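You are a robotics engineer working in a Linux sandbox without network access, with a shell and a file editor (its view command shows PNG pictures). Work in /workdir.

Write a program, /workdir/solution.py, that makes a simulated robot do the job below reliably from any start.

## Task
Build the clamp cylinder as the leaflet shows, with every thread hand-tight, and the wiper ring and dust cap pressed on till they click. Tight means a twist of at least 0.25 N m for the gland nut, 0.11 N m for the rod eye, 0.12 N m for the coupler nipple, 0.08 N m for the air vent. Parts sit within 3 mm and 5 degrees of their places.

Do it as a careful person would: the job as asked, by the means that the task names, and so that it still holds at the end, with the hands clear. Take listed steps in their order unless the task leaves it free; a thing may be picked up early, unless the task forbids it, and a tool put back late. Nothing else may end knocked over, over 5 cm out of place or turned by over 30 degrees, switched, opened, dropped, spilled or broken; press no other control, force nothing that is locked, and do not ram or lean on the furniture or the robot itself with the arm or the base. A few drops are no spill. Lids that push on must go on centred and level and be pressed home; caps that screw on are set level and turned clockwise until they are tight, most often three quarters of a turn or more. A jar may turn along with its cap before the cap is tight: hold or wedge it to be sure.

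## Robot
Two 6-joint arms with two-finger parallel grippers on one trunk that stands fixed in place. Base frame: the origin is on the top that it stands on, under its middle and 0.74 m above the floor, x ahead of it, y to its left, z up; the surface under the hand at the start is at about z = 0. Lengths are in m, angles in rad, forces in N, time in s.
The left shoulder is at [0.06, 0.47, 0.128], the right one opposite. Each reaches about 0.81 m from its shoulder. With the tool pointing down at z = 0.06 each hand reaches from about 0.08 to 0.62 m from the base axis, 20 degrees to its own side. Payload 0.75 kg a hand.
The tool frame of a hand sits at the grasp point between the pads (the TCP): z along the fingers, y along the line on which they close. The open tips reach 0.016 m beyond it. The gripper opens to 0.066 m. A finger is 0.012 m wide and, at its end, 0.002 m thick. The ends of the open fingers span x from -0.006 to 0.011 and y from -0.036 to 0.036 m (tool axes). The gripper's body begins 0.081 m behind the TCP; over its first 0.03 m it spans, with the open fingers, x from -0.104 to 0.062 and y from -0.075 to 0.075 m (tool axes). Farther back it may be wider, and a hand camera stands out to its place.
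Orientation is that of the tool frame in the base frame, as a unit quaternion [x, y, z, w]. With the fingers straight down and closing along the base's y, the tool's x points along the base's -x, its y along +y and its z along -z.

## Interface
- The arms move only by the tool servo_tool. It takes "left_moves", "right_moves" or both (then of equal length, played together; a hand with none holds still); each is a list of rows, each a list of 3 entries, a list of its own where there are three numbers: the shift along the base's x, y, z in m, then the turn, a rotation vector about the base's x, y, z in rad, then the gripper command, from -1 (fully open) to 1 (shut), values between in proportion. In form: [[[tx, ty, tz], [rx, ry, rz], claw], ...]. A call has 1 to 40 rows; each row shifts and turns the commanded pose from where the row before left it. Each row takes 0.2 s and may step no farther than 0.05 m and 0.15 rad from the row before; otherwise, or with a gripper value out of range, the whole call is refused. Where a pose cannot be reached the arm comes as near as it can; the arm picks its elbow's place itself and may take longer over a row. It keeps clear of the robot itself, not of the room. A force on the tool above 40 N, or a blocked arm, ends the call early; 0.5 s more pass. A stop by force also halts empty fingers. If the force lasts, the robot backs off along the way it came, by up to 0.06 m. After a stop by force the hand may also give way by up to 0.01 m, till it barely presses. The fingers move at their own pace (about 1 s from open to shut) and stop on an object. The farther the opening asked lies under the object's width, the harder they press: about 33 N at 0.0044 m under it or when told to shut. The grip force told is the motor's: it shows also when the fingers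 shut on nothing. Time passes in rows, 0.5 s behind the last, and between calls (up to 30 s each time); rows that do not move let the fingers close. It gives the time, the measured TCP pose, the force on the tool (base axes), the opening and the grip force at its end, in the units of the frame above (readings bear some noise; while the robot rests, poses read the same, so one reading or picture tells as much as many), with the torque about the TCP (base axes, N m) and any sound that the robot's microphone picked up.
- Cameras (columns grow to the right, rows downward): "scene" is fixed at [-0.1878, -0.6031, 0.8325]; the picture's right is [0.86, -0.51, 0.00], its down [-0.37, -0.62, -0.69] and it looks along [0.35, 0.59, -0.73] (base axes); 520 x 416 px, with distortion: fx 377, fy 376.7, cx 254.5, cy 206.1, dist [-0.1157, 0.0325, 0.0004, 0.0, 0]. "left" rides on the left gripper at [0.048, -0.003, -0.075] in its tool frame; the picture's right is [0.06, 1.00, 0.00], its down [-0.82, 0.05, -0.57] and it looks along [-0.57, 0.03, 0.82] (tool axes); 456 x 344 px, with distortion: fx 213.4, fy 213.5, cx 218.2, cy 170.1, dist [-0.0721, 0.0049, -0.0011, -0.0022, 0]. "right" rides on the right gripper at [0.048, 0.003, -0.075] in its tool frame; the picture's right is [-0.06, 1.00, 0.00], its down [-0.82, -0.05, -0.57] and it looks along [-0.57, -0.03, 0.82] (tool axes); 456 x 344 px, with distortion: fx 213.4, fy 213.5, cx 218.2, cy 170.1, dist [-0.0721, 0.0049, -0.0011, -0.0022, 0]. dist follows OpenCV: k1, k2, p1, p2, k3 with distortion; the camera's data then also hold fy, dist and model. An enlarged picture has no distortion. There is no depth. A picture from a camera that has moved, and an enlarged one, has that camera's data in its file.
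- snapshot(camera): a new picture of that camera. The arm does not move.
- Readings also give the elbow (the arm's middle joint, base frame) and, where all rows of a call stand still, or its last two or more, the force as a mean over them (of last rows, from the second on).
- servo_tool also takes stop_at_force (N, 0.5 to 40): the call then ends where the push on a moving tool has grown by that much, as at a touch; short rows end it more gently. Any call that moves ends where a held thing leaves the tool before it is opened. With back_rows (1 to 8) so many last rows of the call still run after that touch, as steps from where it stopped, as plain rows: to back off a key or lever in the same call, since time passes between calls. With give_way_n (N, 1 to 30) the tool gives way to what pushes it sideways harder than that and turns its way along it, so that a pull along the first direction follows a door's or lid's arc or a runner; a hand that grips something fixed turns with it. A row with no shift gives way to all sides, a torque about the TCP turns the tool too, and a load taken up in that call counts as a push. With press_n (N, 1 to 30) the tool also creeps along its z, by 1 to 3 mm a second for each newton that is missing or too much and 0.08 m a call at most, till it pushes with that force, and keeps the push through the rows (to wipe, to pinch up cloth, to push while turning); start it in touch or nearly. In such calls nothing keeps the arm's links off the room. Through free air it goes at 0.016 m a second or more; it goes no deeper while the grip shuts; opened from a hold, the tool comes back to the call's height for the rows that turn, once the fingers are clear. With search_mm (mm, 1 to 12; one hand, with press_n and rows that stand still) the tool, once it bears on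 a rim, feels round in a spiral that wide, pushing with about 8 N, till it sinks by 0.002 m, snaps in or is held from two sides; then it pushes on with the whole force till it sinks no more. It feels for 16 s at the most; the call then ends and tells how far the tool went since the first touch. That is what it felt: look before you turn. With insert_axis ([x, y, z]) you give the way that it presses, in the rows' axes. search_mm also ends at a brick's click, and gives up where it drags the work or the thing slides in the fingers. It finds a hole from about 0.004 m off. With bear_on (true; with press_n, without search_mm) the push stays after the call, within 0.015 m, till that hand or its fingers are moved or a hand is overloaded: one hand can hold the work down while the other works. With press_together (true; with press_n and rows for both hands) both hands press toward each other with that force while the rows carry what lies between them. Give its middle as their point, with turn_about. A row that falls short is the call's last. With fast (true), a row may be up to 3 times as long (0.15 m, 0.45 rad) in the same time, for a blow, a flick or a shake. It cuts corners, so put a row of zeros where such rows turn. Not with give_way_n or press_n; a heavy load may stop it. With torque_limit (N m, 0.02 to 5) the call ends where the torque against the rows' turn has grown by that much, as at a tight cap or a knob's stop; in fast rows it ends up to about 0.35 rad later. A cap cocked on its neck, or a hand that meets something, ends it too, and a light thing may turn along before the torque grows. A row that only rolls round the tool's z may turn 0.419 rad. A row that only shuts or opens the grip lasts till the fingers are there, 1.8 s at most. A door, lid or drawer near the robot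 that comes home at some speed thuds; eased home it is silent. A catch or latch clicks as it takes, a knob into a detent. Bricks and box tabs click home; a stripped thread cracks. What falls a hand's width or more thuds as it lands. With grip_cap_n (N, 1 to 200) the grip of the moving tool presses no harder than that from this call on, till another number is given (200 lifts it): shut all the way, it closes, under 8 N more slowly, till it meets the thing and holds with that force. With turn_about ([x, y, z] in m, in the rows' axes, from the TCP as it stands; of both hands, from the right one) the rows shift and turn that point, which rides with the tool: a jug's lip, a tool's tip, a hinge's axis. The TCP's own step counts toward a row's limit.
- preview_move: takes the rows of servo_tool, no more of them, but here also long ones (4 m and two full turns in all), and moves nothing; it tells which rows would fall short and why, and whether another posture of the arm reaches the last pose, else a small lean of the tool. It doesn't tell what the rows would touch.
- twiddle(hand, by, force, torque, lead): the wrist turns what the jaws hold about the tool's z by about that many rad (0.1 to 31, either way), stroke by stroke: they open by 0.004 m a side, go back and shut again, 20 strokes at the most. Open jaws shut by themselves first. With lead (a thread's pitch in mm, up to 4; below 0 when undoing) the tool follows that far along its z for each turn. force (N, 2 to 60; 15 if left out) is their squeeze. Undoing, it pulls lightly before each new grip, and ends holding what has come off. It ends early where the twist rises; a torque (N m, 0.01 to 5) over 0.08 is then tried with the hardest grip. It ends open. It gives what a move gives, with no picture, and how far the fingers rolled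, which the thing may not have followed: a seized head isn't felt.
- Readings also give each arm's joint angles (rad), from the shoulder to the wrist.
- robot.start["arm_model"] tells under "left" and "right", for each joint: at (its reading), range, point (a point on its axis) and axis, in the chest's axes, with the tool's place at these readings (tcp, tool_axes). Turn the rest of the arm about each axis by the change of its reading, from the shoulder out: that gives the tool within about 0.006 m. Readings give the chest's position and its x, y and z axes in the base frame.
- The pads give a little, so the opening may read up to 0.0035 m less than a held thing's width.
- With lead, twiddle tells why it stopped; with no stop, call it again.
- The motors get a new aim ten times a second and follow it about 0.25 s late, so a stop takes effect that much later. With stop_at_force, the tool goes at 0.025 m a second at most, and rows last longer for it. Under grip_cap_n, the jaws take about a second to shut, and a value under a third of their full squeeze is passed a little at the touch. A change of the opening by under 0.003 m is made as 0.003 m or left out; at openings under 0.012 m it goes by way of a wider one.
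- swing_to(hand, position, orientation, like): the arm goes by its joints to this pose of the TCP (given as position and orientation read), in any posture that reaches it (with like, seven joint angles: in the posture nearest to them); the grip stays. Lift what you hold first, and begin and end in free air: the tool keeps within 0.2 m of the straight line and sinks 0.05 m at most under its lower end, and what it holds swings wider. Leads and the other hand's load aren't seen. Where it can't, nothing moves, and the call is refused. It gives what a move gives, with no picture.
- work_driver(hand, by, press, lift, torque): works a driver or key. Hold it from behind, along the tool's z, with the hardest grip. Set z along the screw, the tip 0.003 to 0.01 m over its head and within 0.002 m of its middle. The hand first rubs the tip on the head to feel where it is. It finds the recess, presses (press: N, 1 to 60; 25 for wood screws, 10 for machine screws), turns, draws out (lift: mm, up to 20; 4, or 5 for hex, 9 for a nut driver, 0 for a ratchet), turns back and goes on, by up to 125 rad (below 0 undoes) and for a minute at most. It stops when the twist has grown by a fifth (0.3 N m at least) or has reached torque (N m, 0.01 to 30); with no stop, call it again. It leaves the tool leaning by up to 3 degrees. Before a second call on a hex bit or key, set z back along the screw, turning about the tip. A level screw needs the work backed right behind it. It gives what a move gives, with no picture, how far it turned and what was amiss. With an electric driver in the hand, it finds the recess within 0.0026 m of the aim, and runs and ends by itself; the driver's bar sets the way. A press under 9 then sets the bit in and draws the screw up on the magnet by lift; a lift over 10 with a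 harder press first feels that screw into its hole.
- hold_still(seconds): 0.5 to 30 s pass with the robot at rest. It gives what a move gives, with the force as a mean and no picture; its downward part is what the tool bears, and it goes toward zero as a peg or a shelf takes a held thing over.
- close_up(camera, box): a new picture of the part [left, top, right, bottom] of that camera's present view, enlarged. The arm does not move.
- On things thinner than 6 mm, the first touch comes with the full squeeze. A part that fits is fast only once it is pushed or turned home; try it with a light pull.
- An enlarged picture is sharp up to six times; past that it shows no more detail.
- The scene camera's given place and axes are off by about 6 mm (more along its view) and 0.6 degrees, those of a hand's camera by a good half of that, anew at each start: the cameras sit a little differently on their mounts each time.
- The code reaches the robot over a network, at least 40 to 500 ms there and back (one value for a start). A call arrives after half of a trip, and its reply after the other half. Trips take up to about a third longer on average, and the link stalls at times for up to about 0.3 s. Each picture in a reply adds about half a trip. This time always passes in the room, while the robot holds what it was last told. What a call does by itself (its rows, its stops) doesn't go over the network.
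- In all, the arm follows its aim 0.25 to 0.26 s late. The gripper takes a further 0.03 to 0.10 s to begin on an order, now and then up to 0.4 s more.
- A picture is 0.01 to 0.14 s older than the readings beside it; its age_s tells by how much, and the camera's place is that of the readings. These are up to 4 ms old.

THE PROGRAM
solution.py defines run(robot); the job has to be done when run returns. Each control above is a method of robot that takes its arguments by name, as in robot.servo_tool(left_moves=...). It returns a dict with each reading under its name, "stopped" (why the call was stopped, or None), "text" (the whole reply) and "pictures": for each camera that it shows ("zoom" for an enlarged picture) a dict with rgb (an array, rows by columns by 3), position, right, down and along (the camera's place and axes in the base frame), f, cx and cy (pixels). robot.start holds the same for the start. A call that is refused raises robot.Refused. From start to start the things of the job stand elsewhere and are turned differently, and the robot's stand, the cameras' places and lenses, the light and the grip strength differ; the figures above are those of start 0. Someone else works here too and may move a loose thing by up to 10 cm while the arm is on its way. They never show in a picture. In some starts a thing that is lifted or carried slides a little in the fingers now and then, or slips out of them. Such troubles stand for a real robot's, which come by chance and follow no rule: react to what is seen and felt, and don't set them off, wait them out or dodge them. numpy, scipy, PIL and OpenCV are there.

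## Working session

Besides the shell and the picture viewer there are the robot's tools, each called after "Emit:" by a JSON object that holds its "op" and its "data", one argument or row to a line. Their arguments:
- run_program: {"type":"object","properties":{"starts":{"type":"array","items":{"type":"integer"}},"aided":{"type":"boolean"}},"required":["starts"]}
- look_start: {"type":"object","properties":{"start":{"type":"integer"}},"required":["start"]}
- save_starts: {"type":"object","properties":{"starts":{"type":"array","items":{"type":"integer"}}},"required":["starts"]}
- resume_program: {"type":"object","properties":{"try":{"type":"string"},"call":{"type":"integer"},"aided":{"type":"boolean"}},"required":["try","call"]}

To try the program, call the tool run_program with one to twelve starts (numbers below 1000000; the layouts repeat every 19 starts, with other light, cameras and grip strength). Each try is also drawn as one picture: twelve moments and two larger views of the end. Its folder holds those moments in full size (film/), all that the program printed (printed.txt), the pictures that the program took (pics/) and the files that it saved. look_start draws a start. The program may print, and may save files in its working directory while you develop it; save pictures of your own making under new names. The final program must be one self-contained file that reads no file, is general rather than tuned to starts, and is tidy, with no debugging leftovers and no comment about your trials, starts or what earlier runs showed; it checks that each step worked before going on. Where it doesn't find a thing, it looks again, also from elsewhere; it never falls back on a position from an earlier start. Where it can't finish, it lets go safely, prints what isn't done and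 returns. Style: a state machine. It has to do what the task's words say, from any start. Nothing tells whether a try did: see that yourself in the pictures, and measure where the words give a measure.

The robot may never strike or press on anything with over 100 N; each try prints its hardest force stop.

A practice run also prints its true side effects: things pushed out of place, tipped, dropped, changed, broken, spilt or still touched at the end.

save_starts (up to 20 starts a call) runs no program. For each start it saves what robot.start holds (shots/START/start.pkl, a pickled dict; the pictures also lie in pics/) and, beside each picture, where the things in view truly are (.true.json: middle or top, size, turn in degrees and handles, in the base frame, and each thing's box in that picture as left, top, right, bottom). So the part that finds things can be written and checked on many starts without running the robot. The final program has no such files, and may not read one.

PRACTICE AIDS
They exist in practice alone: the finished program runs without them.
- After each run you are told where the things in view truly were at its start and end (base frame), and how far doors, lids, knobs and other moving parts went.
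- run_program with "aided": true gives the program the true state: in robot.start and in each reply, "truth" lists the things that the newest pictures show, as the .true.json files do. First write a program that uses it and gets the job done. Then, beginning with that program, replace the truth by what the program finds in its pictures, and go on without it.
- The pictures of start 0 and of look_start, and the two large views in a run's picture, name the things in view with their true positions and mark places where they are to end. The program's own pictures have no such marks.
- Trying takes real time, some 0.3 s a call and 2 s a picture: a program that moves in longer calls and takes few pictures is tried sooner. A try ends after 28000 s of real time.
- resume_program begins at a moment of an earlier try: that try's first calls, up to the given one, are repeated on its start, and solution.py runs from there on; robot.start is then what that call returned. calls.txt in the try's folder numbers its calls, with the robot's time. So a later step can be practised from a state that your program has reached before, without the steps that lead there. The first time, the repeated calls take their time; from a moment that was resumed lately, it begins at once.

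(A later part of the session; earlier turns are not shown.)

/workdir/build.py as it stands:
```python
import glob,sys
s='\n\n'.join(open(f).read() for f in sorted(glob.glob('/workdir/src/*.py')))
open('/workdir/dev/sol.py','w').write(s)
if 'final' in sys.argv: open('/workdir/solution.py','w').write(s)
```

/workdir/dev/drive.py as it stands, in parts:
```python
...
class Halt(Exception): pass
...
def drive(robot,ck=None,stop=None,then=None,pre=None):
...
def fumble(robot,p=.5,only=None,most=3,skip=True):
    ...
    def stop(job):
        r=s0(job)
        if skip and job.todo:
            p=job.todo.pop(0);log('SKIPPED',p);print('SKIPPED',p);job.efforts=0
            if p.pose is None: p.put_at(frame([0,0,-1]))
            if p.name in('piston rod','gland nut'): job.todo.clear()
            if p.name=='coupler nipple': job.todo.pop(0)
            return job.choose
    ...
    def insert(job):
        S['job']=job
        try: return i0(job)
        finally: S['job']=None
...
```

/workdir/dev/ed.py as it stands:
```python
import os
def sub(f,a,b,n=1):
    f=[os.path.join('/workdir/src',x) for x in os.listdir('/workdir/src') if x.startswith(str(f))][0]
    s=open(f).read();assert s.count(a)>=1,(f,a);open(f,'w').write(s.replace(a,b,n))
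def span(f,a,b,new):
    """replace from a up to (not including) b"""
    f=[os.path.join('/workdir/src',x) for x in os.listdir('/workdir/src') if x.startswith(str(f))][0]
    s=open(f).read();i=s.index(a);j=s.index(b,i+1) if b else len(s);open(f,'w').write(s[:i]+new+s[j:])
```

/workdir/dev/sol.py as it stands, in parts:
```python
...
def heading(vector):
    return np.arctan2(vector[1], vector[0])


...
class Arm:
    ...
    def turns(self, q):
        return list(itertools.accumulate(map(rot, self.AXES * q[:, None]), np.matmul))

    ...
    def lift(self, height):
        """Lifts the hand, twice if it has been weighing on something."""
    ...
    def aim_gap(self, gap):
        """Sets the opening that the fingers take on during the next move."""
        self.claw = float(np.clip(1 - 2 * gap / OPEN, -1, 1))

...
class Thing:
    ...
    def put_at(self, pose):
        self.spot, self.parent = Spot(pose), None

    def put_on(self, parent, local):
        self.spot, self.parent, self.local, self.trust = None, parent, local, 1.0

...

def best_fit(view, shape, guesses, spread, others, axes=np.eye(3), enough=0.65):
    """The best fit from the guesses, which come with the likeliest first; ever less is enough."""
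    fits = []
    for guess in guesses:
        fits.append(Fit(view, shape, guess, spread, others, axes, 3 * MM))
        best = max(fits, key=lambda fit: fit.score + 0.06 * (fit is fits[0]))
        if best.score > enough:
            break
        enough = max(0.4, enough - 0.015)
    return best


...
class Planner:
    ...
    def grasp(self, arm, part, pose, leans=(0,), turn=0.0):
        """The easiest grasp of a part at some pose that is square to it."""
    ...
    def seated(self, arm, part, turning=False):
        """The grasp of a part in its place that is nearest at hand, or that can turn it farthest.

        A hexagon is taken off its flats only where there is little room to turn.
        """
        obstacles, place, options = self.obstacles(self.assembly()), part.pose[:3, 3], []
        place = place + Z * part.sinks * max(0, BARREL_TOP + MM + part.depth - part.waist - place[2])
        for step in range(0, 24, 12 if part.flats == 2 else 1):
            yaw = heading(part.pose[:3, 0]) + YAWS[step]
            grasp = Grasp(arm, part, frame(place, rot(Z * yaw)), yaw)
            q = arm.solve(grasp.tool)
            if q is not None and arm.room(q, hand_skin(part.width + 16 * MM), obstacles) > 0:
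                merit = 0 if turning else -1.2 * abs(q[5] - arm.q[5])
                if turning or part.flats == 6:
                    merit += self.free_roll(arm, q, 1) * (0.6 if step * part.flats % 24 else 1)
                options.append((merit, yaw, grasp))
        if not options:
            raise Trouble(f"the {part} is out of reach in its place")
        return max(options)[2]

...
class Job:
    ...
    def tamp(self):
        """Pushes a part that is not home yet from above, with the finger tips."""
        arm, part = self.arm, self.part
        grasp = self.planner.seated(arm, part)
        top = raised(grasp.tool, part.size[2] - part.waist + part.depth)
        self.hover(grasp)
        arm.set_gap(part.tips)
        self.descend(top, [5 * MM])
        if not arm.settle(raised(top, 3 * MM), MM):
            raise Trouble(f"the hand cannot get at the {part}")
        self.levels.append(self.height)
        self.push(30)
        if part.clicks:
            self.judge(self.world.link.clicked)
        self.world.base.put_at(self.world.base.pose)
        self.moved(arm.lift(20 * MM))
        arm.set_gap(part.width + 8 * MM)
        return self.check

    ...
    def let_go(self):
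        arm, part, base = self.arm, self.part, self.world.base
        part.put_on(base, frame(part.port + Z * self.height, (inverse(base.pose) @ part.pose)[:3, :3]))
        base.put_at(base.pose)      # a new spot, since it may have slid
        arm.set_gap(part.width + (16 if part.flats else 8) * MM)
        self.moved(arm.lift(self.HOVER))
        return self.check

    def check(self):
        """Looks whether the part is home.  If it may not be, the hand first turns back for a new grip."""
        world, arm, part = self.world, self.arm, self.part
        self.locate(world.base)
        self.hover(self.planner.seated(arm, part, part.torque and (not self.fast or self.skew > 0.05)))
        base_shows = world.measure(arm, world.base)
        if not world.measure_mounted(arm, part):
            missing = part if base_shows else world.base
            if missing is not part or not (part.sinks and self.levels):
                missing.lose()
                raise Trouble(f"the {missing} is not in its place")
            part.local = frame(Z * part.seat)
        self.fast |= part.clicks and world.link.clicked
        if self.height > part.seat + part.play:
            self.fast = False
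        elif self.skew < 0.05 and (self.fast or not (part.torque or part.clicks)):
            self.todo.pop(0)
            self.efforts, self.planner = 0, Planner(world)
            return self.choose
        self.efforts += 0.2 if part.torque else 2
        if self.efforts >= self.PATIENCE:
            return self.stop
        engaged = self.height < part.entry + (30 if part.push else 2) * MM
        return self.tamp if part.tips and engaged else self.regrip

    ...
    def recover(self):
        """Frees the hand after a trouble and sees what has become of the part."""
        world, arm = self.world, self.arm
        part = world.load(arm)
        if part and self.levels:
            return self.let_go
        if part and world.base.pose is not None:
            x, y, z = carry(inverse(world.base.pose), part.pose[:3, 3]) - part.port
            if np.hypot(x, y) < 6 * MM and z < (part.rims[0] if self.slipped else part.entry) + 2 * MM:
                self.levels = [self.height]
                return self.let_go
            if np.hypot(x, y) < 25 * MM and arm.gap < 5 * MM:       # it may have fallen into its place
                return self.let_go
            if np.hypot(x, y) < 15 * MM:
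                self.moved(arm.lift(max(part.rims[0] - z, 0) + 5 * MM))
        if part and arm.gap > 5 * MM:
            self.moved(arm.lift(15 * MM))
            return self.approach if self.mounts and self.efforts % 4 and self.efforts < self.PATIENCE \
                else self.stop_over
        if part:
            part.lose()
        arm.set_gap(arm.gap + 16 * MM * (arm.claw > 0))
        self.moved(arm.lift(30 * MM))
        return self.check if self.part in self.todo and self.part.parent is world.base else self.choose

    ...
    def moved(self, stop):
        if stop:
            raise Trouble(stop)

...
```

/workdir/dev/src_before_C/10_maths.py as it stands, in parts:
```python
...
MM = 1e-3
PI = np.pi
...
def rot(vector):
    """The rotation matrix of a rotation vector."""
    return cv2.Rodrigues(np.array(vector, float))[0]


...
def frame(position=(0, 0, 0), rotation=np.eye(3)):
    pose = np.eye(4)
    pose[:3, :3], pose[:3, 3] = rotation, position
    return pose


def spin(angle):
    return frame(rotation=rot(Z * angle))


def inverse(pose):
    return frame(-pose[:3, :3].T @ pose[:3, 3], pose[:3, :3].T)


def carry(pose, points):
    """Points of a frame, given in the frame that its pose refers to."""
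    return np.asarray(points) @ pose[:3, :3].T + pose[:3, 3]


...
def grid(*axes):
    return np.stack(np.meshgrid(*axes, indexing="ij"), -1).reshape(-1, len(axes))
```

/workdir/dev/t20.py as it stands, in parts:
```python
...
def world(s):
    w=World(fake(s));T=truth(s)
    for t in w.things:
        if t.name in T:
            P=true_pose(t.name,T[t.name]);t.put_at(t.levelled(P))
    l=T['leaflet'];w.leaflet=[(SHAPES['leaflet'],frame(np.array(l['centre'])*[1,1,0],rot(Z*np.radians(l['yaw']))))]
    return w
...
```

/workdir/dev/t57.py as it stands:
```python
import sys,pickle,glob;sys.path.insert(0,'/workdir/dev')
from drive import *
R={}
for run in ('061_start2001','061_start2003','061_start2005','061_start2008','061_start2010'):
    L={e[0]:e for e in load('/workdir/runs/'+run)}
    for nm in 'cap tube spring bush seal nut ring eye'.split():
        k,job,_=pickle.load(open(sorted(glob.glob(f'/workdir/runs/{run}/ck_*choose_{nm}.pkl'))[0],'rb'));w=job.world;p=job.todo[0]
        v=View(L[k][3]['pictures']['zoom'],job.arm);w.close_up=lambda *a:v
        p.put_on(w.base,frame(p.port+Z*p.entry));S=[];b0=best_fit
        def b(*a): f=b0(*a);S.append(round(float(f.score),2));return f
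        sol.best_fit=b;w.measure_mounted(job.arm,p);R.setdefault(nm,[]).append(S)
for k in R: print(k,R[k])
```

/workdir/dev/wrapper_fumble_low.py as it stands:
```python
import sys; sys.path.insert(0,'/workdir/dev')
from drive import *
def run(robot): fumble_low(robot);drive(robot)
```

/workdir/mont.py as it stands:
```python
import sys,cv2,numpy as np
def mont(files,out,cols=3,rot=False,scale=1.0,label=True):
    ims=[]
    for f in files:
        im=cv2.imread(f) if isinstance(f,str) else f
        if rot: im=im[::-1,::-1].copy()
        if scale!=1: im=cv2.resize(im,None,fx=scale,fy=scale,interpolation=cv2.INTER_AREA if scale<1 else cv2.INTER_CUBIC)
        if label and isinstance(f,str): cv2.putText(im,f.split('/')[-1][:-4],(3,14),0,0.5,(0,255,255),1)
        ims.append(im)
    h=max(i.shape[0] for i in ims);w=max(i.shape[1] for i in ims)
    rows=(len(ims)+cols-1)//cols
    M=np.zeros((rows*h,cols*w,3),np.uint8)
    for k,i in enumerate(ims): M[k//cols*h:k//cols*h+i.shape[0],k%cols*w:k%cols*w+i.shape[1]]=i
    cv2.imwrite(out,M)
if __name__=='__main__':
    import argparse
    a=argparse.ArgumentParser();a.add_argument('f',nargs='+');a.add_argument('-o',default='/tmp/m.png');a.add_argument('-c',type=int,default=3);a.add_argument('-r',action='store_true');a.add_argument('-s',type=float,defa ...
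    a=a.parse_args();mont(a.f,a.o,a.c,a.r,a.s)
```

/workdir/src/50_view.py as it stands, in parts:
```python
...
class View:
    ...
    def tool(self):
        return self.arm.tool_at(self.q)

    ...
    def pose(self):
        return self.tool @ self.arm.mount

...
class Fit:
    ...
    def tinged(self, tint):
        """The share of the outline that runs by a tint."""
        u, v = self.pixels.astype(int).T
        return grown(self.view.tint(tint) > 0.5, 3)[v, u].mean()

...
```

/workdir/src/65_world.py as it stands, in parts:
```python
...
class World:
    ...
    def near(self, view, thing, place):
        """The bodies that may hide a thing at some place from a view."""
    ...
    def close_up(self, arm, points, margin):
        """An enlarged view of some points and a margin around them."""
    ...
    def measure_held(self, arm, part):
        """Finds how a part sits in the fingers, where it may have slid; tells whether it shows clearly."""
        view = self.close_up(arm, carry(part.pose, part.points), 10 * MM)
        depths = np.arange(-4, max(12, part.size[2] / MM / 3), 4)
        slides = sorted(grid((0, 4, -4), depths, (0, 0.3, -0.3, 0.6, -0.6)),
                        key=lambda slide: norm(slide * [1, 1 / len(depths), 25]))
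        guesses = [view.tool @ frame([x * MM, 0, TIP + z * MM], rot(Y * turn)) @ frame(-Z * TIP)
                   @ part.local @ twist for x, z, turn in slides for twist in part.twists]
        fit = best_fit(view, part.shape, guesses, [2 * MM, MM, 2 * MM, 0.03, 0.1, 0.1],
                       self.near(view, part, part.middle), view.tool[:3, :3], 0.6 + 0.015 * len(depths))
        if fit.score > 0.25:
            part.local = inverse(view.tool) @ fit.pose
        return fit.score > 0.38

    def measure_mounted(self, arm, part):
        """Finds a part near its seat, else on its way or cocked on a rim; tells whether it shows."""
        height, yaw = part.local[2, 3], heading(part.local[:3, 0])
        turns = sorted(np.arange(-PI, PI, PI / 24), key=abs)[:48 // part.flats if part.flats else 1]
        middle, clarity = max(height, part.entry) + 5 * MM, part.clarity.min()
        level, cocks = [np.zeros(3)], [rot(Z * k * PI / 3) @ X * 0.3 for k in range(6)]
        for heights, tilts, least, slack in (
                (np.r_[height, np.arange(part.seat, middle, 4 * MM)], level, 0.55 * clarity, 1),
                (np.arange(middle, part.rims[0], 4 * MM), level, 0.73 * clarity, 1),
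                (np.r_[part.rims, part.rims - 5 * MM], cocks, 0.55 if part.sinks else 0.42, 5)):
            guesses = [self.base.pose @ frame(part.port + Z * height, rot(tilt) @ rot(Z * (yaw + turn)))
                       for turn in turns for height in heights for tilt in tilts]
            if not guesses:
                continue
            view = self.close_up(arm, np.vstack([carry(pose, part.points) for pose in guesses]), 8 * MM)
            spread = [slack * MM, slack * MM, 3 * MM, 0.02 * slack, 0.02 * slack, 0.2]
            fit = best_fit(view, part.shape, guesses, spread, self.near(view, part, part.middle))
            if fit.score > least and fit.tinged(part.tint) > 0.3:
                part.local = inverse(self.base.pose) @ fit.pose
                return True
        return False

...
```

View /tmp/a.png

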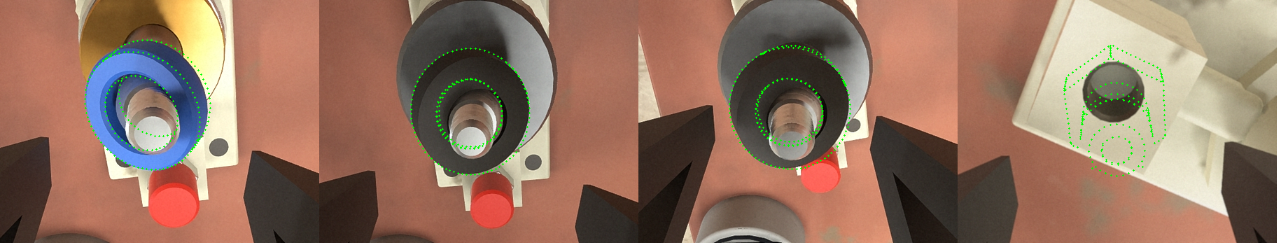

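```bash
cd /workdir/runs/070_start2018; python3 /workdir/mont.py v_0097* v_0131* v_0133* v_0146* v_0162* v_0227* v_0239* v_0289* -c 4 -s 0.9 -o /tmp/a.png; grep 'zoom 98 \|zoom 134 \|zoom 147 \|zoom 111 ' dbg.txt
```

```text
(no output)
```

View /tmp/a.png

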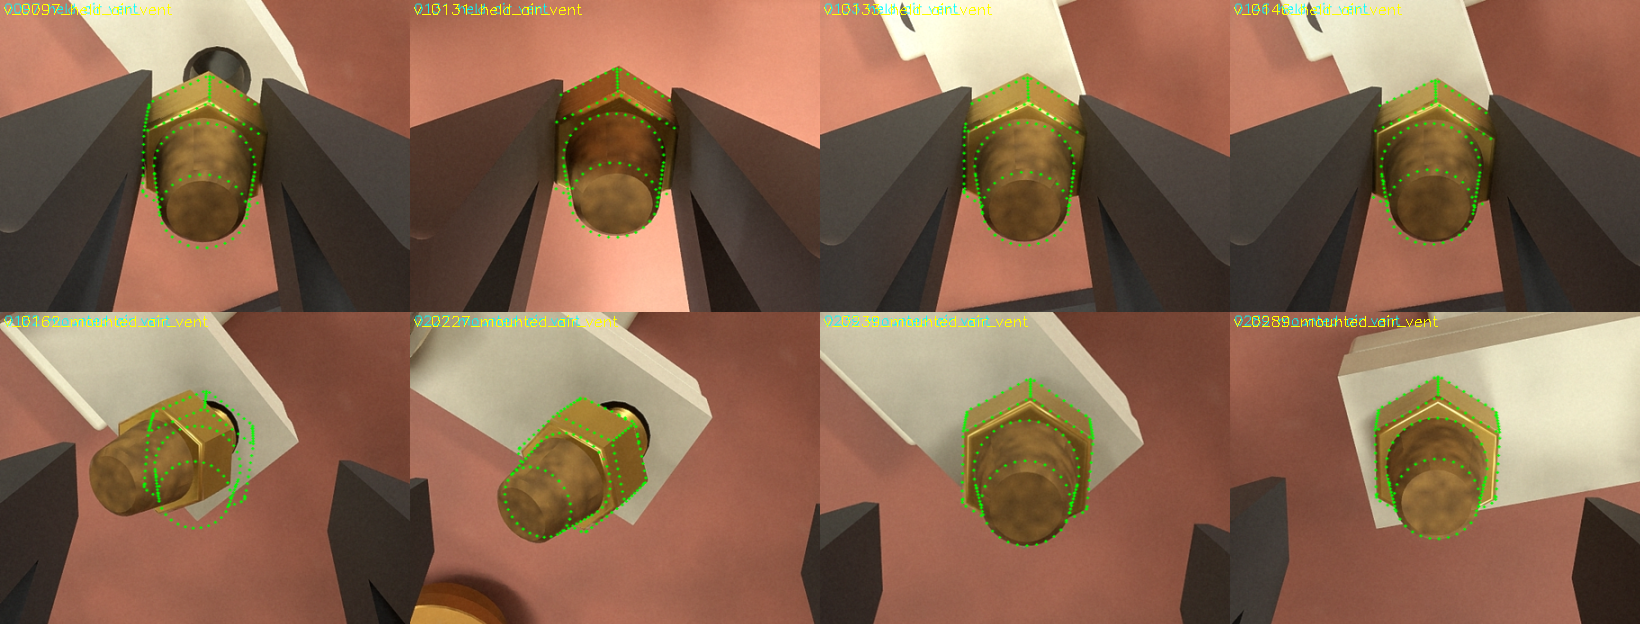

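```bash
cd /workdir/dev; python3 - <<'E'
from ed import *
span(80,'        if part and world.base.pose is not None:\n','        if part and arm.gap > 5 * MM:','''        if part and world.base.pose is not None:
            x, y, z = carry(inverse(world.base.pose), part.pose[:3, 3]) - part.port
            entered = z < max(part.entry + 2 * MM, part.rims[0] + (2 if self.slipped else -5) * MM)
            if np.hypot(x, y) < 15 * MM and entered:                # a pull might take the rod along
                self.levels = [part.entry]
                return self.let_go
            if np.hypot(x, y) < 25 * MM:
                if arm.gap < 5 * MM:                                # it may have fallen into its place
                    return self.let_go
                world.base.may_have_slid()
                self.moved(arm.lift(max(part.rims[0] - z, 0) + 5 * MM))
''')
sub(80,'        self.world.base.put_at(self.world.base.pose)\n','        self.world.base.may_have_slid()\n')
sub(80,'        base.put_at(base.pose)      # a new spot, since it may have slid\n','        base.may_have_slid()\n')
sub(60,'''    def put_on(self, parent, local):''','''    def may_have_slid(self):
        """Gives it a new spot, for which the earlier sightings do not count."""
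        self.put_at(self.pose)

    def put_on(self, parent, local):''')
sub(80,'''        engaged = self.height < part.entry + (30 if part.push else 2) * MM
        return self.tamp if part.tips and engaged else self.regrip''','''        return self.tamp if part.tips and self.height < part.rims[0] - 8 * MM else self.regrip''')
sub(70,'''        A hexagon is taken off its flats only where there is little room to turn.
''','''        A hexagon is taken off its flats only where there is little room to turn.
        On a cocked ring, one finger comes over the high side.
''')
sub(70,'''                if turning or part.flats == 6:
''','''                if part.tips:
                    merit += 30 * max(0, abs(grasp.tool[:3, 1] @ part.pose[:3, 2]) - 0.1)
                if turning or part.flats == 6:
''')
span(65,'        middle, clarity = max(height','            view = self.close_up(arm, np.vstack([carry(pose, part.points) for pose in guesses])','''        low = np.r_[height, np.arange(part.seat, part.entry + 5 * MM, 4 * MM)]
        high = np.arange(part.entry + 5 * MM, part.rims[0], 4 * MM)
        cocked = grid(np.r_[part.rims - 5 * MM, part.rims], np.arange(6) * PI / 3, [0.33])
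        for ways, least, slack, enough in (
                (grid(low[low < part.entry + 5 * MM], [0], [0]), 0.55, 1, 0.65),
                (np.vstack([cocked, grid(high, [0], [0])]), 0.75 if part.sinks else 0.55, 5, 1.2)):
            guesses = [self.base.pose @ frame(part.port + Z * z, rot(rot(Z * side) @ X * tilt)) @ spin(yaw + turn)
                       for turn in turns[::1 + slack // 5] for z, side, tilt in ways]
''')
sub(65,'''self.near(view, part, part.middle))
            if fit.score > least and''','''self.near(view, part, part.middle), enough=enough)
            if fit.score > least * part.clarity.min() and''')
E
grep -n "def measure_mounted" -A22 ../src/65_world.py; grep -n "def grid" -A5 ../src/10_maths.py
```

```text
167:    def measure_mounted(self, arm, part):
168-        """Finds a part near its seat, else on its way or cocked on a rim; tells whether it shows."""
169-        height, yaw = part.local[2, 3], heading(part.local[:3, 0])
170-        turns = sorted(np.arange(-PI, PI, PI / 24), key=abs)[:48 // part.flats if part.flats else 1]
171-        low = np.r_[height, np.arange(part.seat, part.entry + 5 * MM, 4 * MM)]
172-        high = np.arange(part.entry + 5 * MM, part.rims[0], 4 * MM)
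173-        cocked = grid(np.r_[part.rims - 5 * MM, part.rims], np.arange(6) * PI / 3, [0.33])
174-        for ways, least, slack, enough in (
175-                (grid(low[low < part.entry + 5 * MM], [0], [0]), 0.55, 1, 0.65),
176-                (np.vstack([cocked, grid(high, [0], [0])]), 0.75 if part.sinks else 0.55, 5, 1.2)):
177-            guesses = [self.base.pose @ frame(part.port + Z * z, rot(rot(Z * side) @ X * tilt)) @ spin(yaw + turn)
178-                       for turn in turns[::1 + slack // 5] for z, side, tilt in ways]
179-            view = self.close_up(arm, np.vstack([carry(pose, part.points) for pose in guesses]), 8 * MM)
180-            spread = [slack * MM, slack * MM, 3 * MM, 0.02 * slack, 0.02 * slack, 0.2]
181-            fit = best_fit(view, part.shape, guesses, spread, self.near(view, part, part.middle), enough=enough)
182-            if fit.score > least * part.clarity.min() and fit.tinged(part.tint) > 0.3:
183-                part.local = inverse(self.base.pose) @ fit.pose
184-                return True
185-        return False
186-
187-    def locate_leaflet(self, views):
188-        """Finds the leaflet as the patch of its size where no view shows the table."""
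189-        xs, ys = np.arange(-0.1, 0.9, 4 * MM), np.arange(-0.75, 0.75, 4 * MM)
103:def grid(*axes):
104-    return np.stack(np.meshgrid(*axes, indexing="ij"), -1).reshape(-1, len(axes))
```

```bash
cd /workdir/dev; python3 - <<'E'
from ed import *
span(65,'        height, yaw = part.local[2, 3], heading(part.local[:3, 0])\n','                part.local = inverse(self.base.pose) @ fit.pose','''        yaw, clarity, above = heading(part.local[:3, 0]), part.clarity.min(), part.entry + 5 * MM
        turns = sorted(np.arange(-PI, PI, PI / 24), key=abs)[:48 // part.flats if part.flats else 1]
        low = grid(np.r_[min(part.local[2, 3], above), np.arange(part.seat, above, 4 * MM)], [0], [0])
        high = np.vstack([grid(np.r_[part.rims - 5 * MM, part.rims], np.arange(6) * PI / 3, [0.33]),
                          grid(np.arange(above, part.rims[0], 4 * MM), [0], [0])])
        for ways, slack, enough, least in ((low, 1, 0.65, 0.55 * clarity),
                                           (high, 5, 1.2, 0.76 * clarity if part.sinks else 0.43)):
            guesses = [self.base.pose @ frame(part.port + Z * height, rot(rot(Z * side) @ X * tilt))
                       @ spin(yaw + turn) for turn in turns for height, side, tilt in ways]
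            view = self.close_up(arm, np.vstack([carry(pose, part.points) for pose in guesses]), 8 * MM)
            spread = [slack * MM, slack * MM, 3 * MM, 0.02 * slack, 0.02 * slack, 0.2]
            fit = best_fit(view, part.shape, guesses, spread, self.near(view, part, part.middle), enough)
            if fit.score > least and fit.tinged(part.tint) > 0.3:
''')
sub(60,'def best_fit(view, shape, guesses, spread, others, axes=np.eye(3), enough=0.65):','def best_fit(view, shape, guesses, spread, others, enough, axes=np.eye(3)):')
sub(65,'view.tool[:3, :3], 0.6 + 0.015 * len(depths))','0.6 + 0.015 * len(depths), view.tool[:3, :3])')
E
cd ..; grep -n "best_fit(" src/*.py; python3 build.py; cd dev; (python3 t57.py > /tmp/57.txt &) ; time python3 t56.py
cat > /workdir/solution.py <<'E'
import sys; sys.path.insert(0,'/workdir/dev')
from drive import *
def pre(job):
    p=job.part;p.put_on(job.world.base,frame(Z*.186));job.arm.aim_gap(.038);job.arm.slack*=0
    return job.check
def run(robot): drive(robot,'070_start2018/626',pre=pre,stop=lambda j,n:n=='choose' and j.todo[0].name=='gland nut')
E
```

```text
src/60_things.py:191:def best_fit(view, shape, guesses, spread, others, enough, axes=np.eye(3)):
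src/65_world.py:161:        fit = best_fit(view, part.shape, guesses, [2 * MM, MM, 2 * MM, 0.03, 0.1, 0.1],
src/65_world.py:180:            fit = best_fit(view, part.shape, guesses, spread, self.near(view, part, part.middle), enough)
604 rod seal True [0.1, 0.66] [  1.   -0.6 159.9] [  10.2 -401.8  915.7]
604 gland nut False [0.12, 0.22] [  0.    0.  105.5] [   0.    0. 1000.]
604 wiper ring False [0.08, 0.42] [  0.   0. 135.] [   0.    0. 1000.]
975 wiper ring True [0.22, 0.52] [  1.5  -1.7 154. ] [-288.5  -96.4  952.6]
1045 wiper ring True [0.05, 0.75] [ -0.2  -4.  154.6] [ 58.5 319.7 945.7]
272 coupler nipple False [0.04, 0.05] [74.  0. 48.] [   0.    0. 1000.]
real	0m49.279s
user	0m49.907s
sys	0m0.269s
```

Emit:
{"op": "resume_program", "data": {
  "try": "070_start2018",
  "call": 637
}}

```text
start 2018: the program ran to its end; ended at 1188 s after 18 calls; force stops 0; side effects: none; picture: runs/071_start2018/film.png
truly, at the start (base frame, m): cylinder body middle [0.048, 0.177, 0.056], turned -81.0 degrees; piston rod middle [0.307, 0.1, 0.08], turned -133.0 degrees; stop tube middle [0.226, 0.18, 0.015], turned -12.0 degrees; return spring middle [0.244, 0.312, 0.027], turned 4.0 degrees; guide bush middle [0.148, 0.28, 0.011], turned 10.0 degrees; rod seal middle [0.185, -0.028, 0.004], turned 64.0 degrees; coupler nipple middle [0.194, -0.444, 0.011], turned -144.0 degrees; air vent middle [0.233, -0.074, 0.009], turned -91.0 degrees; dust cap middle [0.324, -0.259, 0.011], turned -84.0 degrees; gland nut middle [0.273, -0.002, 0.02], turned -167.0 degrees; wiper ring middle [0.388, -0.315, 0.006], turned -151.0 degrees; rod eye middle [0.13, -0.345, 0.011], turned -103.0 degrees; leaflet middle [0.484, 0.212, 0.133], turned -86.0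 degrees; fitting holder middle [0.1, -0.225, 0.01], turned -90.0 degrees
truly, at the end (base frame, m): cylinder body middle [0.049, 0.19, 0.056], turned -83.0 degrees; piston rod middle [0.048, 0.201, 0.104], turned -168.0 degrees; stop tube middle [0.047, 0.202, 0.059], turned -48.0 degrees; return spring middle [0.045, 0.201, 0.071], turned -48.0 degrees; guide bush middle [0.047, 0.202, 0.109], turned -15.0 degrees; rod seal middle [0.048, 0.201, 0.124], turned 46.0 degrees; air vent middle [0.04, 0.261, 0.095], turned -5.0 degrees; dust cap middle [0.056, 0.128, 0.076], turned -70.0 degrees; gland nut middle [0.273, -0.002, 0.02], turned -167.0 degrees; wiper ring middle [0.388, -0.315, 0.006], turned -151.0 degrees; fitting holder middle [0.1, -0.225, 0.01], turned -90.0 degrees; leaflet middle [0.484, 0.212, 0.133], turned -86.0 degrees
```

```bash
cd /workdir/runs; cat /tmp/57.txt; cut -c1-190 071*/dbg.txt | head -70
```

```text
cap [[0.09, 0.21], [0.03, 0.07], [0.09, 0.17], [0.08, 0.25], [0.14, 0.1]]
tube [[0.19, 0.61], [0.18, 0.65], [0.19, 0.62], [0.12, 0.59], [0.12, 0.62]]
spring [[0.24, 0.14], [0.29, 0.31], [0.31, 0.28], [0.37, 0.4], [0.39, 0.26]]
bush [[0.71, 0.44], [0.63, 0.38], [0.44, 0.44], [0.49, 0.36], [0.68, 0.38]]
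seal [[0.09, 0.13], [0.19, 0.12], [0.16, 0.21], [0.2, 0.26], [0.25, 0.2]]
nut [[0.11, 0.28], [0.08, 0.23], [0.16, 0.23], [0.11, 0.14], [0.13, 0.24]]
ring [[0.3, 0.26], [0.29, 0.19], [0.27, 0.13], [0.26, 0.24], [0.31, 0.2]]
eye [[0.04, 0.18], [0.2, 0.38], [0.1, 0.21], [0.01, 0.17], [0.19, 0.21]]
== check rod seal call 626 t1161 [ 50.4 200.9 186. ] tilt 0.0
   zoom 627 cylinder body q1.11 e0.77 n291 [ 51.5 189.3  57.1] [-0.1 -0.1  0.6  0.9 -4.4  0.2]
   629 MOUNTED rod seal True e [0.92, 0.9, 0.8, 0.73] n [120, 127] [  0.4   1.  163.5] axis [-249.5  -86.4  964.5] change [   0.4    1.   -22.5   93.3 -250.4  -45.9] of 23
== tamp rod seal call 629 t1161 [ 51.4 200.5 163.5] tilt 15.3
   630 t1167 servo l 11  [ 50.7 204.5 217.1] F 1 -0 2 Tz 0.1 roll -0.935 gap 38.1 0   
   631 t1168 servo l 2  [ 51.4 204.5 216.1] F -1 -2 1 Tz -0.04 roll -0.935 gap 22.1 0   
   632 t1169 servo l 4  [ 50.5 205.1 191.7] F 1 -0 3 Tz -0.02 roll -0.929 gap 22.1 0   
   633 t1170 servo l 1  [ 50.4 204.3 187.8] F 0 0 2 Tz -0.08 roll -0.915 gap 22.1 0   
     settled True [ 0.1  0.4  3.8 -3.3  2.  -4.8] -> [ 0.  -0.5 -0.1 -0.4 -2.7  5.1] in 1
   634 t1172 servo l 6 {'press_n': 10} [ 49.6 203.2 183.4] F 0 -1 12 Tz -0.05 roll -0.911 gap 22.1 1   
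   635 t1174 servo l 6 {'press_n': 15} [ 49.3 203.2 179.3] F -0 -1 14 Tz -0.04 roll -0.911 gap 22.1 0   
   636 t1176 servo l 6 {'press_n': 20} [ 49.3 203.  167.8] F -1 0 14 Tz -0.08 roll -0.911 gap 22.1 0   
   637 t1178 servo l 6 {'press_n': 25} [ 49.6 203.1 147. ] F 0 2 14 Tz -0.05 roll -0.911 gap 22.1 0   
   638 t1179 servo l 6 {'press_n': 30} [ 49.9 203.1 142.4] F 1 6 34 Tz -0.07 roll -0.911 gap 23.0 3   
   639 t1182 servo l 8 {'stop_at_force': 1} [ 49.6 203.4 142.4] F 1 1 14 Tz -0.07 roll -0.911 gap 21.8 0   
   640 t1183 servo l 5  [ 49.2 206.1 156. ] F 2 -1 -3 Tz -0.01 roll -0.911 gap 22.1 0   
   641 t1184 servo l 2  [ 49.  206.3 156.1] F 1 1 -2 Tz 0.02 roll -0.909 gap 38.1 0   
== check rod seal call 641 t1184 [ 51.4 200.5 163.5] tilt 15.3
   642 t1186 servo l 6  [ 51.  203.6 215.9] F -1 0 3 Tz 0.08 roll -0.922 gap 38.1 0   
   zoom 643 cylinder body q1.09 e0.75 n453 [ 51.5 189.   56.8] [ 0.2 -0.4  0.2 -0.8 -6.7  0.3]
   644 MOUNTED rod seal True e [0.91] n [125] [  0.5  -0.4 120.2] axis [-17.2  14.8 999.7] change [   0.1   -1.4  -43.3 -101.   235.6  -11. ] of 1
== choose gland nut call 644 t1186 [275.   -5.1   0. ] tilt 0.0
```

```bash
cd /workdir/dev; python3 - <<'E'
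from ed import *
sub(65,'''        for ways, slack, enough, least in ((low, 1, 0.65, 0.55 * clarity),
                                           (high, 5, 1.2, 0.76 * clarity if part.sinks else 0.43)):
''','''        for ways, slack, enough, least in (
                (low, 1, 0.65, 0.55 * clarity),
                (high, 1, 0.8, 0.76 * clarity) if part.sinks else (high, 5, 1.2, 0.43)):
''')
E
cd ..; python3 build.py; cp dev/wrapper_fumble_low.py solution.py; cd dev; sed "s/'cap tube spring bush seal nut ring eye'/'rod tube'/" t57.py > t57b.py; python3 t57b.py
```

```text
rod [[0.0, 0.0], [0.0, 0.0], [0.0, 0.0], [0.0, 0.0], [0.0, 0.0]]
tube [[0.19, 0.36], [0.18, 0.53], [0.19, 0.41], [0.12, 0.44], [0.12, 0.43]]
```

Emit:
{"op": "run_program", "data": {
  "starts": [3001,3005,3006,3007,3008,3009,3010,3011]
}}

```text
start 3001: the program ran to its end; ended at 1820 s after 980 calls; force stops 0; side effects: none; picture: runs/072_start3001/film.png
truly, at the start (base frame, m): cylinder body middle [0.237, -0.069, 0.056], turned -25.0 degrees; piston rod middle [0.085, 0.034, 0.08], turned 169.0 degrees; stop tube middle [0.286, 0.18, 0.015], turned -157.0 degrees; return spring middle [0.303, 0.082, 0.027], turned 64.0 degrees; guide bush middle [0.219, 0.198, 0.011], turned -122.0 degrees; rod seal middle [0.179, 0.105, 0.004], turned -89.0 degrees; coupler nipple middle [0.232, 0.107, 0.011], turned -32.0 degrees; air vent middle [0.255, -0.388, 0.009], turned 174.0 degrees; dust cap middle [0.338, -0.187, 0.011], turned 115.0 degrees; gland nut middle [0.145, -0.355, 0.02], turned 26.0 degrees; wiper ring middle [0.09, -0.068, 0.006], turned -103.0 degrees; rod eye middle [0.219, -0.215, 0.011], turned 35.0 degrees; leaflet middle [0.483, 0.087, 0.133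], turned -80.0 degrees; fitting holder middle [0.1, -0.225, 0.01], turned -90.0 degrees
truly, at the end (base frame, m): cylinder body middle [0.237, -0.069, 0.056], turned -22.0 degrees; piston rod middle [0.226, -0.064, 0.104], turned 114.0 degrees; return spring middle [0.226, -0.065, 0.071], turned -94.0 degrees; guide bush middle [0.226, -0.065, 0.109], turned -174.0 degrees; rod seal middle [0.226, -0.064, 0.124], turned -147.0 degrees; coupler nipple middle [0.295, -0.093, 0.063], turned 106.0 degrees; air vent middle [0.171, -0.042, 0.095], turned -177.0 degrees; gland nut middle [0.226, -0.065, 0.119], turned -167.0 degrees; wiper ring middle [0.226, -0.065, 0.139], turned 149.0 degrees; rod eye middle [0.226, -0.064, 0.195], turned -23.0 degrees; fitting holder middle [0.1, -0.225, 0.01], turned -90.0 degrees
insert: fumbled
insert: the coupler nipple has slipped from the fingers
check: the coupler nipple is not in its place
insert: fumbled
insert: fumbled
pick: the return spring is not where it was
insert: the return spring has slipped from the fingers
insert: the guide bush has slipped from the fingers
insert: the gland nut has slipped from the fingers
insert: fumbled
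insert: fumbled
The cylinder is built.

start 3005: the program ran to its end; ended at 2074 s after 1072 calls; force stops 0; side effects: none; picture: runs/072_start3005/film.png
truly, at the start (base frame, m): cylinder body middle [0.12, 0.099, 0.056], turned 79.0 degrees; piston rod middle [0.248, 0.113, 0.08], turned -116.0 degrees; stop tube middle [0.254, 0.196, 0.015], turned 157.0 degrees; return spring middle [0.199, 0.318, 0.027], turned 142.0 degrees; guide bush middle [0.286, 0.461, 0.011], turned 23.0 degrees; rod seal middle [0.097, 0.33, 0.004], turned 89.0 degrees; coupler nipple middle [0.11, -0.309, 0.011], turned -35.0 degrees; air vent middle [0.252, 0.038, 0.009], turned 62.0 degrees; dust cap middle [0.226, -0.218, 0.011], turned 9.0 degrees; gland nut middle [0.148, -0.065, 0.02], turned -61.0 degrees; wiper ring middle [0.263, -0.118, 0.006], turned 118.0 degrees; rod eye middle [-0.002, -0.296, 0.011], turned 94.0 degrees; leaflet middle [0.47, 0.273, 0.133], turned -89.0 degrees; fitting holder middle [0.1, -0.225, 0.01], turned -90.0 degrees
truly, at the end (base frame, m): cylinder body middle [0.12, 0.093, 0.056], turned 79.0 degrees; piston rod middle [0.118, 0.082, 0.104], turned 37.0 degrees; guide bush middle [0.118, 0.082, 0.109], turned -94.0 degrees; rod seal middle [0.118, 0.082, 0.124], turned -86.0 degrees; coupler nipple middle [0.132, 0.154, 0.063], turned 119.0 degrees; air vent middle [0.106, 0.023, 0.095], turned 92.0 degrees; dust cap middle [0.132, 0.154, 0.076], turned -37.0 degrees; gland nut middle [0.118, 0.082, 0.119], turned 94.0 degrees; wiper ring middle [0.118, 0.082, 0.139], turned 117.0 degrees; rod eye middle [0.118, 0.082, 0.195], turned -102.0 degrees; leaflet middle [0.47, 0.273, 0.133], turned -89.0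 degrees; fitting holder middle [0.1, -0.225, 0.01], turned -90.0 degrees
insert: fumbled
approach: stopped in row 3 (right hand): the held thing left the tool; the commanded pose is now the measured one
insert: fumbled
check: the coupler nipple is not in its place
insert: fumbled
insert: fumbled
insert: fumbled
insert: fumbled
pick: the guide bush is not where it was
insert: fumbled
pick: the rod seal is not where it was
insert: the gland nut has slipped from the fingers
insert: the wiper ring has slipped from the fingers
pick: stopped in row 4 (left hand): the held thing left the tool; the commanded pose is now the measured one
insert: fumbled
approach: the rod eye has slid in the fingers
The cylinder is built.

start 3006: the program ran to its end; ended at 1837 s after 960 calls; force stops 0; side effects: none; picture: runs/072_start3006/film.png
truly, at the start (base frame, m): cylinder body middle [0.048, 0.177, 0.056], turned -81.0 degrees; piston rod middle [0.307, 0.1, 0.08], turned -133.0 degrees; stop tube middle [0.226, 0.18, 0.015], turned -12.0 degrees; return spring middle [0.244, 0.312, 0.027], turned 4.0 degrees; guide bush middle [0.148, 0.28, 0.011], turned 10.0 degrees; rod seal middle [0.185, -0.028, 0.004], turned 64.0 degrees; coupler nipple middle [0.194, -0.444, 0.011], turned -144.0 degrees; air vent middle [0.233, -0.074, 0.009], turned -91.0 degrees; dust cap middle [0.324, -0.259, 0.011], turned -84.0 degrees; gland nut middle [0.273, -0.002, 0.02], turned -167.0 degrees; wiper ring middle [0.388, -0.315, 0.006], turned -151.0 degrees; rod eye middle [0.13, -0.345, 0.011], turned -103.0 degrees; leaflet middle [0.484, 0.212, 0.133], turned -86.0 degrees; fitting holder middle [0.1, -0.225, 0.01], turned -90.0 degrees
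truly, at the end (base frame, m): cylinder body middle [0.048, 0.19, 0.056], turned -80.0 degrees; piston rod middle [0.047, 0.201, 0.104], turned 42.0 degrees; stop tube middle [0.047, 0.201, 0.059], turned 149.0 degrees; return spring middle [0.048, 0.201, 0.071], turned 161.0 degrees; guide bush middle [0.047, 0.201, 0.109], turned -18.0 degrees; rod seal middle [0.047, 0.201, 0.124], turned -106.0 degrees; air vent middle [0.036, 0.26, 0.095], turned -49.0 degrees; dust cap middle [0.059, 0.129, 0.076], turned -55.0 degrees; gland nut middle [0.046, 0.201, 0.119], turned -43.0 degrees; wiper ring middle [0.046, 0.201, 0.139], turned -99.0 degrees; rod eye middle [0.047, 0.201, 0.195], turned -80.0 degrees; leaflet middle [0.484, 0.212, 0.133], turned -86.0 degrees; fitting holder middle [0.1, -0.225, 0.01], turned -90.0 degrees
insert: fumbled
approach: the air vent has slid in the fingers
insert: fumbled
insert: fumbled
insert: fumbled
insert: fumbled
insert: the return spring has slipped from the fingers
insert: fumbled
insert: fumbled
insert: fumbled
insert: fumbled
insert: the rod eye catches on its way
The cylinder is built.

start 3007: the program ran to its end; ended at 2354 s after 1442 calls; force stops 0; side effects: none; picture: runs/072_start3007/film.png
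truly, at the start (base frame, m): cylinder body middle [0.011, 0.162, 0.056], turned 91.0 degrees; piston rod middle [0.141, -0.067, 0.08], turned 33.0 degrees; stop tube middle [0.246, 0.298, 0.015], turned 112.0 degrees; return spring middle [0.114, 0.132, 0.027], turned -107.0 degrees; guide bush middle [0.259, 0.187, 0.011], turned 72.0 degrees; rod seal middle [0.191, 0.067, 0.004], turned 56.0 degrees; coupler nipple middle [0.267, -0.365, 0.011], turned 153.0 degrees; air vent middle [0.207, -0.365, 0.009], turned -77.0 degrees; dust cap middle [0.206, -0.08, 0.011], turned -141.0 degrees; gland nut middle [0.304, -0.148, 0.02], turned 95.0 degrees; wiper ring middle [0.015, -0.226, 0.006], turned 162.0 degrees; rod eye middle [0.22, -0.225, 0.011], turned 90.0 degrees; leaflet middle [0.479, 0.089, 0.133], turned -97.0 degrees; fitting holder middle [0.1, -0.225, 0.01], turned -90.0 degrees
truly, at the end (base frame, m): cylinder body middle [0.013, 0.171, 0.056], turned 87.0 degrees; piston rod middle [0.012, 0.159, 0.104], turned -143.0 degrees; stop tube middle [0.012, 0.159, 0.059], turned -94.0 degrees; return spring middle [0.013, 0.159, 0.071], turned 83.0 degrees; guide bush middle [0.012, 0.159, 0.109], turned 58.0 degrees; rod seal middle [0.012, 0.159, 0.124], turned -107.0 degrees; air vent middle [0.009, 0.099, 0.095], turned 157.0 degrees; dust cap middle [0.016, 0.233, 0.076], turned 150.0 degrees; gland nut middle [0.012, 0.159, 0.119], turned -117.0 degrees; wiper ring middle [0.012, 0.159, 0.139], turned 114.0 degrees; rod eye middle [0.012, 0.159, 0.195], turned -94.0 degrees; fitting holder middle [0.1, -0.225, 0.01], turned -90.0 degrees
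stop_over: stopped in row 24 (left hand): the held thing left the tool; the commanded pose is now the measured one
insert: the coupler nipple has slipped from the fingers
approach: the coupler nipple has slid in the fingers
insert: fumbled
insert: fumbled
insert: the return spring has slipped from the fingers
insert: the guide bush has slipped from the fingers
insert: fumbled
insert: the gland nut has slipped from the fingers
insert: fumbled
insert: the rod eye catches on its way
approach: the rod eye has slid in the fingers
The cylinder is built.

start 3008: the program ran to its end; ended at 1571 s after 996 calls; force stops 0; side effects: none; picture: runs/072_start3008/film.png
truly, at the start (base frame, m): cylinder body middle [0.274, -0.076, 0.056], turned 122.0 degrees; piston rod middle [0.043, 0.328, 0.08], turned -54.0 degrees; stop tube middle [0.085, 0.16, 0.015], turned 82.0 degrees; return spring middle [0.153, 0.185, 0.027], turned -119.0 degrees; guide bush middle [0.23, 0.213, 0.011], turned 89.0 degrees; rod seal middle [0.15, 0.071, 0.004], turned -134.0 degrees; coupler nipple middle [0.137, -0.262, 0.012], turned -179.0 degrees; air vent middle [0.132, 0.013, 0.009], turned -70.0 degrees; dust cap middle [0.073, -0.156, 0.011], turned -160.0 degrees; gland nut middle [0.193, -0.345, 0.02], turned 13.0 degrees; wiper ring middle [0.005, -0.276, 0.006], turned 90.0 degrees; rod eye middle [0.258, -0.244, 0.011], turned 11.0 degrees; fitting holder middle [0.099, -0.258, 0.01], turned -90.0 degrees; leaflet middle [0.478, 0.107, 0.133], turned -88.0 degrees
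truly, at the end (base frame, m): cylinder body middle [0.273, -0.08, 0.056], turned 122.0 degrees; piston rod middle [0.279, -0.09, 0.104], turned -23.0 degrees; stop tube middle [0.28, -0.09, 0.059], turned -17.0 degrees; return spring middle [0.281, -0.089, 0.071], turned 43.0 degrees; guide bush middle [0.279, -0.09, 0.109], turned 77.0 degrees; rod seal middle [0.279, -0.091, 0.124], turned 93.0 degrees; air vent middle [0.311, -0.141, 0.095], turned -30.0 degrees; dust cap middle [0.24, -0.027, 0.076], turned -149.0 degrees; gland nut middle [0.279, -0.09, 0.119], turned -172.0 degrees; wiper ring middle [0.279, -0.09, 0.139], turned 49.0 degrees; rod eye middle [0.279, -0.09, 0.195], turned -57.0 degrees; fitting holder middle [0.097, -0.258, 0.01], turned -90.0 degrees
insert: fumbled
check: the air vent is not in its place
insert: fumbled
stop_over: stopped in row 4 (right hand): the held thing left the tool; the commanded pose is now the measured one
insert: fumbled
insert: fumbled
insert: the stop tube has slipped from the fingers
insert: fumbled
insert: fumbled
insert: fumbled
insert: fumbled
pick: the fingers did not close on the wiper ring
pick: the wiper ring is not where it was
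insert: the wiper ring has slipped from the fingers
insert: fumbled
The cylinder is built.

start 3009: the program ran to its end; ended at 1696 s after 1011 calls; force stops 0; side effects: none; picture: runs/072_start3009/film.png
truly, at the start (base frame, m): cylinder body middle [0.186, -0.061, 0.056], turned -104.0 degrees; piston rod middle [0.272, 0.357, 0.08], turned 119.0 degrees; stop tube middle [0.16, 0.339, 0.015], turned 101.0 degrees; return spring middle [0.1, 0.261, 0.027], turned 24.0 degrees; guide bush middle [0.265, 0.161, 0.011], turned 42.0 degrees; rod seal middle [0.134, 0.094, 0.004], turned -10.0 degrees; coupler nipple middle [0.252, -0.191, 0.011], turned -166.0 degrees; air vent middle [0.214, -0.216, 0.009], turned 73.0 degrees; dust cap middle [0.085, -0.055, 0.011], turned -147.0 degrees; gland nut middle [0.292, -0.079, 0.02], turned -81.0 degrees; wiper ring middle [0.131, -0.334, 0.006], turned -141.0 degrees; rod eye middle [0.004, -0.151, 0.011], turned -95.0 degrees; leaflet middle [0.498, 0.169, 0.133], turned -94.0 degrees; fitting holder middle [0.1, -0.225, 0.01], turned -90.0 degrees
truly, at the end (base frame, m): cylinder body middle [0.184, -0.065, 0.056], turned -104.0 degrees; piston rod middle [0.187, -0.054, 0.104], turned -124.0 degrees; stop tube middle [0.186, -0.055, 0.059], turned 52.0 degrees; return spring middle [0.186, -0.056, 0.071], turned 19.0 degrees; guide bush middle [0.186, -0.054, 0.109], turned 179.0 degrees; rod seal middle [0.186, -0.054, 0.124], turned 149.0 degrees; coupler nipple middle [0.169, -0.126, 0.063], turned -61.0 degrees; air vent middle [0.201, 0.004, 0.095], turned 120.0 degrees; dust cap middle [0.169, -0.126, 0.076], turned 91.0 degrees; gland nut middle [0.187, -0.054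, 0.119], turned 132.0 degrees; wiper ring middle [0.187, -0.054, 0.139], turned -135.0 degrees; rod eye middle [0.187, -0.054, 0.195], turned 75.0 degrees; leaflet middle [0.498, 0.169, 0.133], turned -94.0 degrees; fitting holder middle [0.1, -0.225, 0.01], turned -90.0 degrees
insert: fumbled
insert: fumbled
check: the coupler nipple is not in its place
insert: fumbled
insert: fumbled
insert: fumbled
insert: fumbled
insert: fumbled
insert: the rod seal has slipped from the fingers
insert: fumbled
insert: fumbled
insert: fumbled
recover: stopped in row 4 (right hand): the held thing left the tool; the commanded pose is now the measured one
The cylinder is built.

start 3010: the program ran to its end; ended at 1612 s after 855 calls; force stops 0; side effects: none; picture: runs/072_start3010/film.png
truly, at the start (base frame, m): cylinder body middle [0.072, 0.209, 0.056], turned -118.0 degrees; piston rod middle [0.185, 0.173, 0.08], turned 6.0 degrees; stop tube middle [0.363, 0.08, 0.015], turned 110.0 degrees; return spring middle [0.289, 0.327, 0.027], turned 108.0 degrees; guide bush middle [0.201, 0.289, 0.011], turned -7.0 degrees; rod seal middle [0.252, 0.126, 0.004], turned 21.0 degrees; coupler nipple middle [0.292, -0.177, 0.011], turned 103.0 degrees; air vent middle [0.239, -0.22, 0.009], turned -103.0 degrees; dust cap middle [0.159, 0.05, 0.011], turned -138.0 degrees; gland nut middle [0.165, -0.05, 0.02], turned -95.0 degrees; wiper ring middle [0.362, -0.179, 0.006], turned -91.0 degrees; rod eye middle [0.035, -0.144, 0.011], turned 164.0 degrees; leaflet middle [0.463, 0.33, 0.133], turned -91.0 degrees
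truly, at the end (base frame, m): cylinder body middle [0.068, 0.22, 0.056], turned -118.0 degrees; piston rod middle [0.074, 0.23, 0.104], turned -46.0 degrees; stop tube middle [0.074, 0.23, 0.059], turned 132.0 degrees; return spring middle [0.074, 0.231, 0.071], turned 39.0 degrees; guide bush middle [0.074, 0.23, 0.109], turned -65.0 degrees; rod seal middle [0.074, 0.23, 0.124], turned -22.0 degrees; coupler nipple middle [0.039, 0.165, 0.063], turned 12.0 degrees; dust cap middle [0.039, 0.165, 0.076], turned -150.0 degrees; gland nut middle [0.074, 0.23, 0.119], turned 47.0 degrees; wiper ring middle [0.074, 0.23, 0.139], turned -76.0 degrees; rod eye middle [0.074, 0.23, 0.195], turned 61.0 degrees; leaflet middle [0.463, 0.33, 0.133], turned -91.0 degrees
insert: fumbled
approach: the air vent has slid in the fingers
insert: the coupler nipple has slipped from the fingers
approach: the coupler nipple has slid in the fingers
insert: fumbled
insert: fumbled
insert: fumbled
insert: fumbled
regrip: the fingers did not close on the return spring
insert: fumbled
insert: fumbled
insert: fumbled
insert: fumbled
insert: fumbled
The cylinder is built.

start 3011: the program ran to its end; ended at 1546 s after 954 calls; force stops 0; side effects: none; picture: runs/072_start3011/film.png
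truly, at the start (base frame, m): cylinder body middle [0.252, 0.004, 0.056], turned 139.0 degrees; piston rod middle [0.253, 0.194, 0.08], turned -160.0 degrees; stop tube middle [0.31, 0.168, 0.015], turned -113.0 degrees; return spring middle [0.221, 0.441, 0.027], turned 87.0 degrees; guide bush middle [0.162, 0.14, 0.011], turned 156.0 degrees; rod seal middle [0.363, 0.127, 0.004], turned 114.0 degrees; coupler nipple middle [0.042, -0.081, 0.011], turned 0.0 degrees; air vent middle [0.163, -0.313, 0.009], turned -154.0 degrees; dust cap middle [0.267, -0.279, 0.011], turned 172.0 degrees; gland nut middle [0.317, -0.153, 0.02], turned -37.0 degrees; wiper ring middle [0.262, -0.367, 0.006], turned 65.0 degrees; rod eye middle [0.335, -0.276, 0.011], turned -19.0 degrees; leaflet middle [0.503, 0.3, 0.133], turned -90.0 degrees; fitting holder middle [0.1, -0.175, 0.01], turned -90.0 degrees
truly, at the end (base frame, m): cylinder body middle [0.252, 0.002, 0.056], turned 138.0 degrees; piston rod middle [0.26, -0.005, 0.104], turned 50.0 degrees; return spring middle [0.259, -0.005, 0.071], turned 121.0 degrees; guide bush middle [0.26, -0.006, 0.109], turned 23.0 degrees; coupler nipple middle [0.206, 0.045, 0.063], turned 90.0 degrees; air vent middle [0.305, -0.046, 0.095], turned 162.0 degrees; dust cap middle [0.206, 0.045, 0.076], turned -152.0 degrees; gland nut middle [0.261, -0.005, 0.119], turned 131.0 degrees; wiper ring middle [0.261, -0.005, 0.139], turned 92.0 degrees; rod eye middle [0.26, -0.005, 0.195], turned -41.0 degrees; leaflet middle [0.503, 0.3, 0.133], turned -90.0 degrees
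insert: fumbled
insert: fumbled
insert: fumbled
insert: the piston rod has slipped from the fingers
insert: the stop tube has slipped from the fingers
insert: fumbled
insert: fumbled
insert: fumbled
insert: fumbled
tamp: stopped in row 5 (right hand): the held thing left the tool; the commanded pose is now the measured one
insert: fumbled
The cylinder is built.
```

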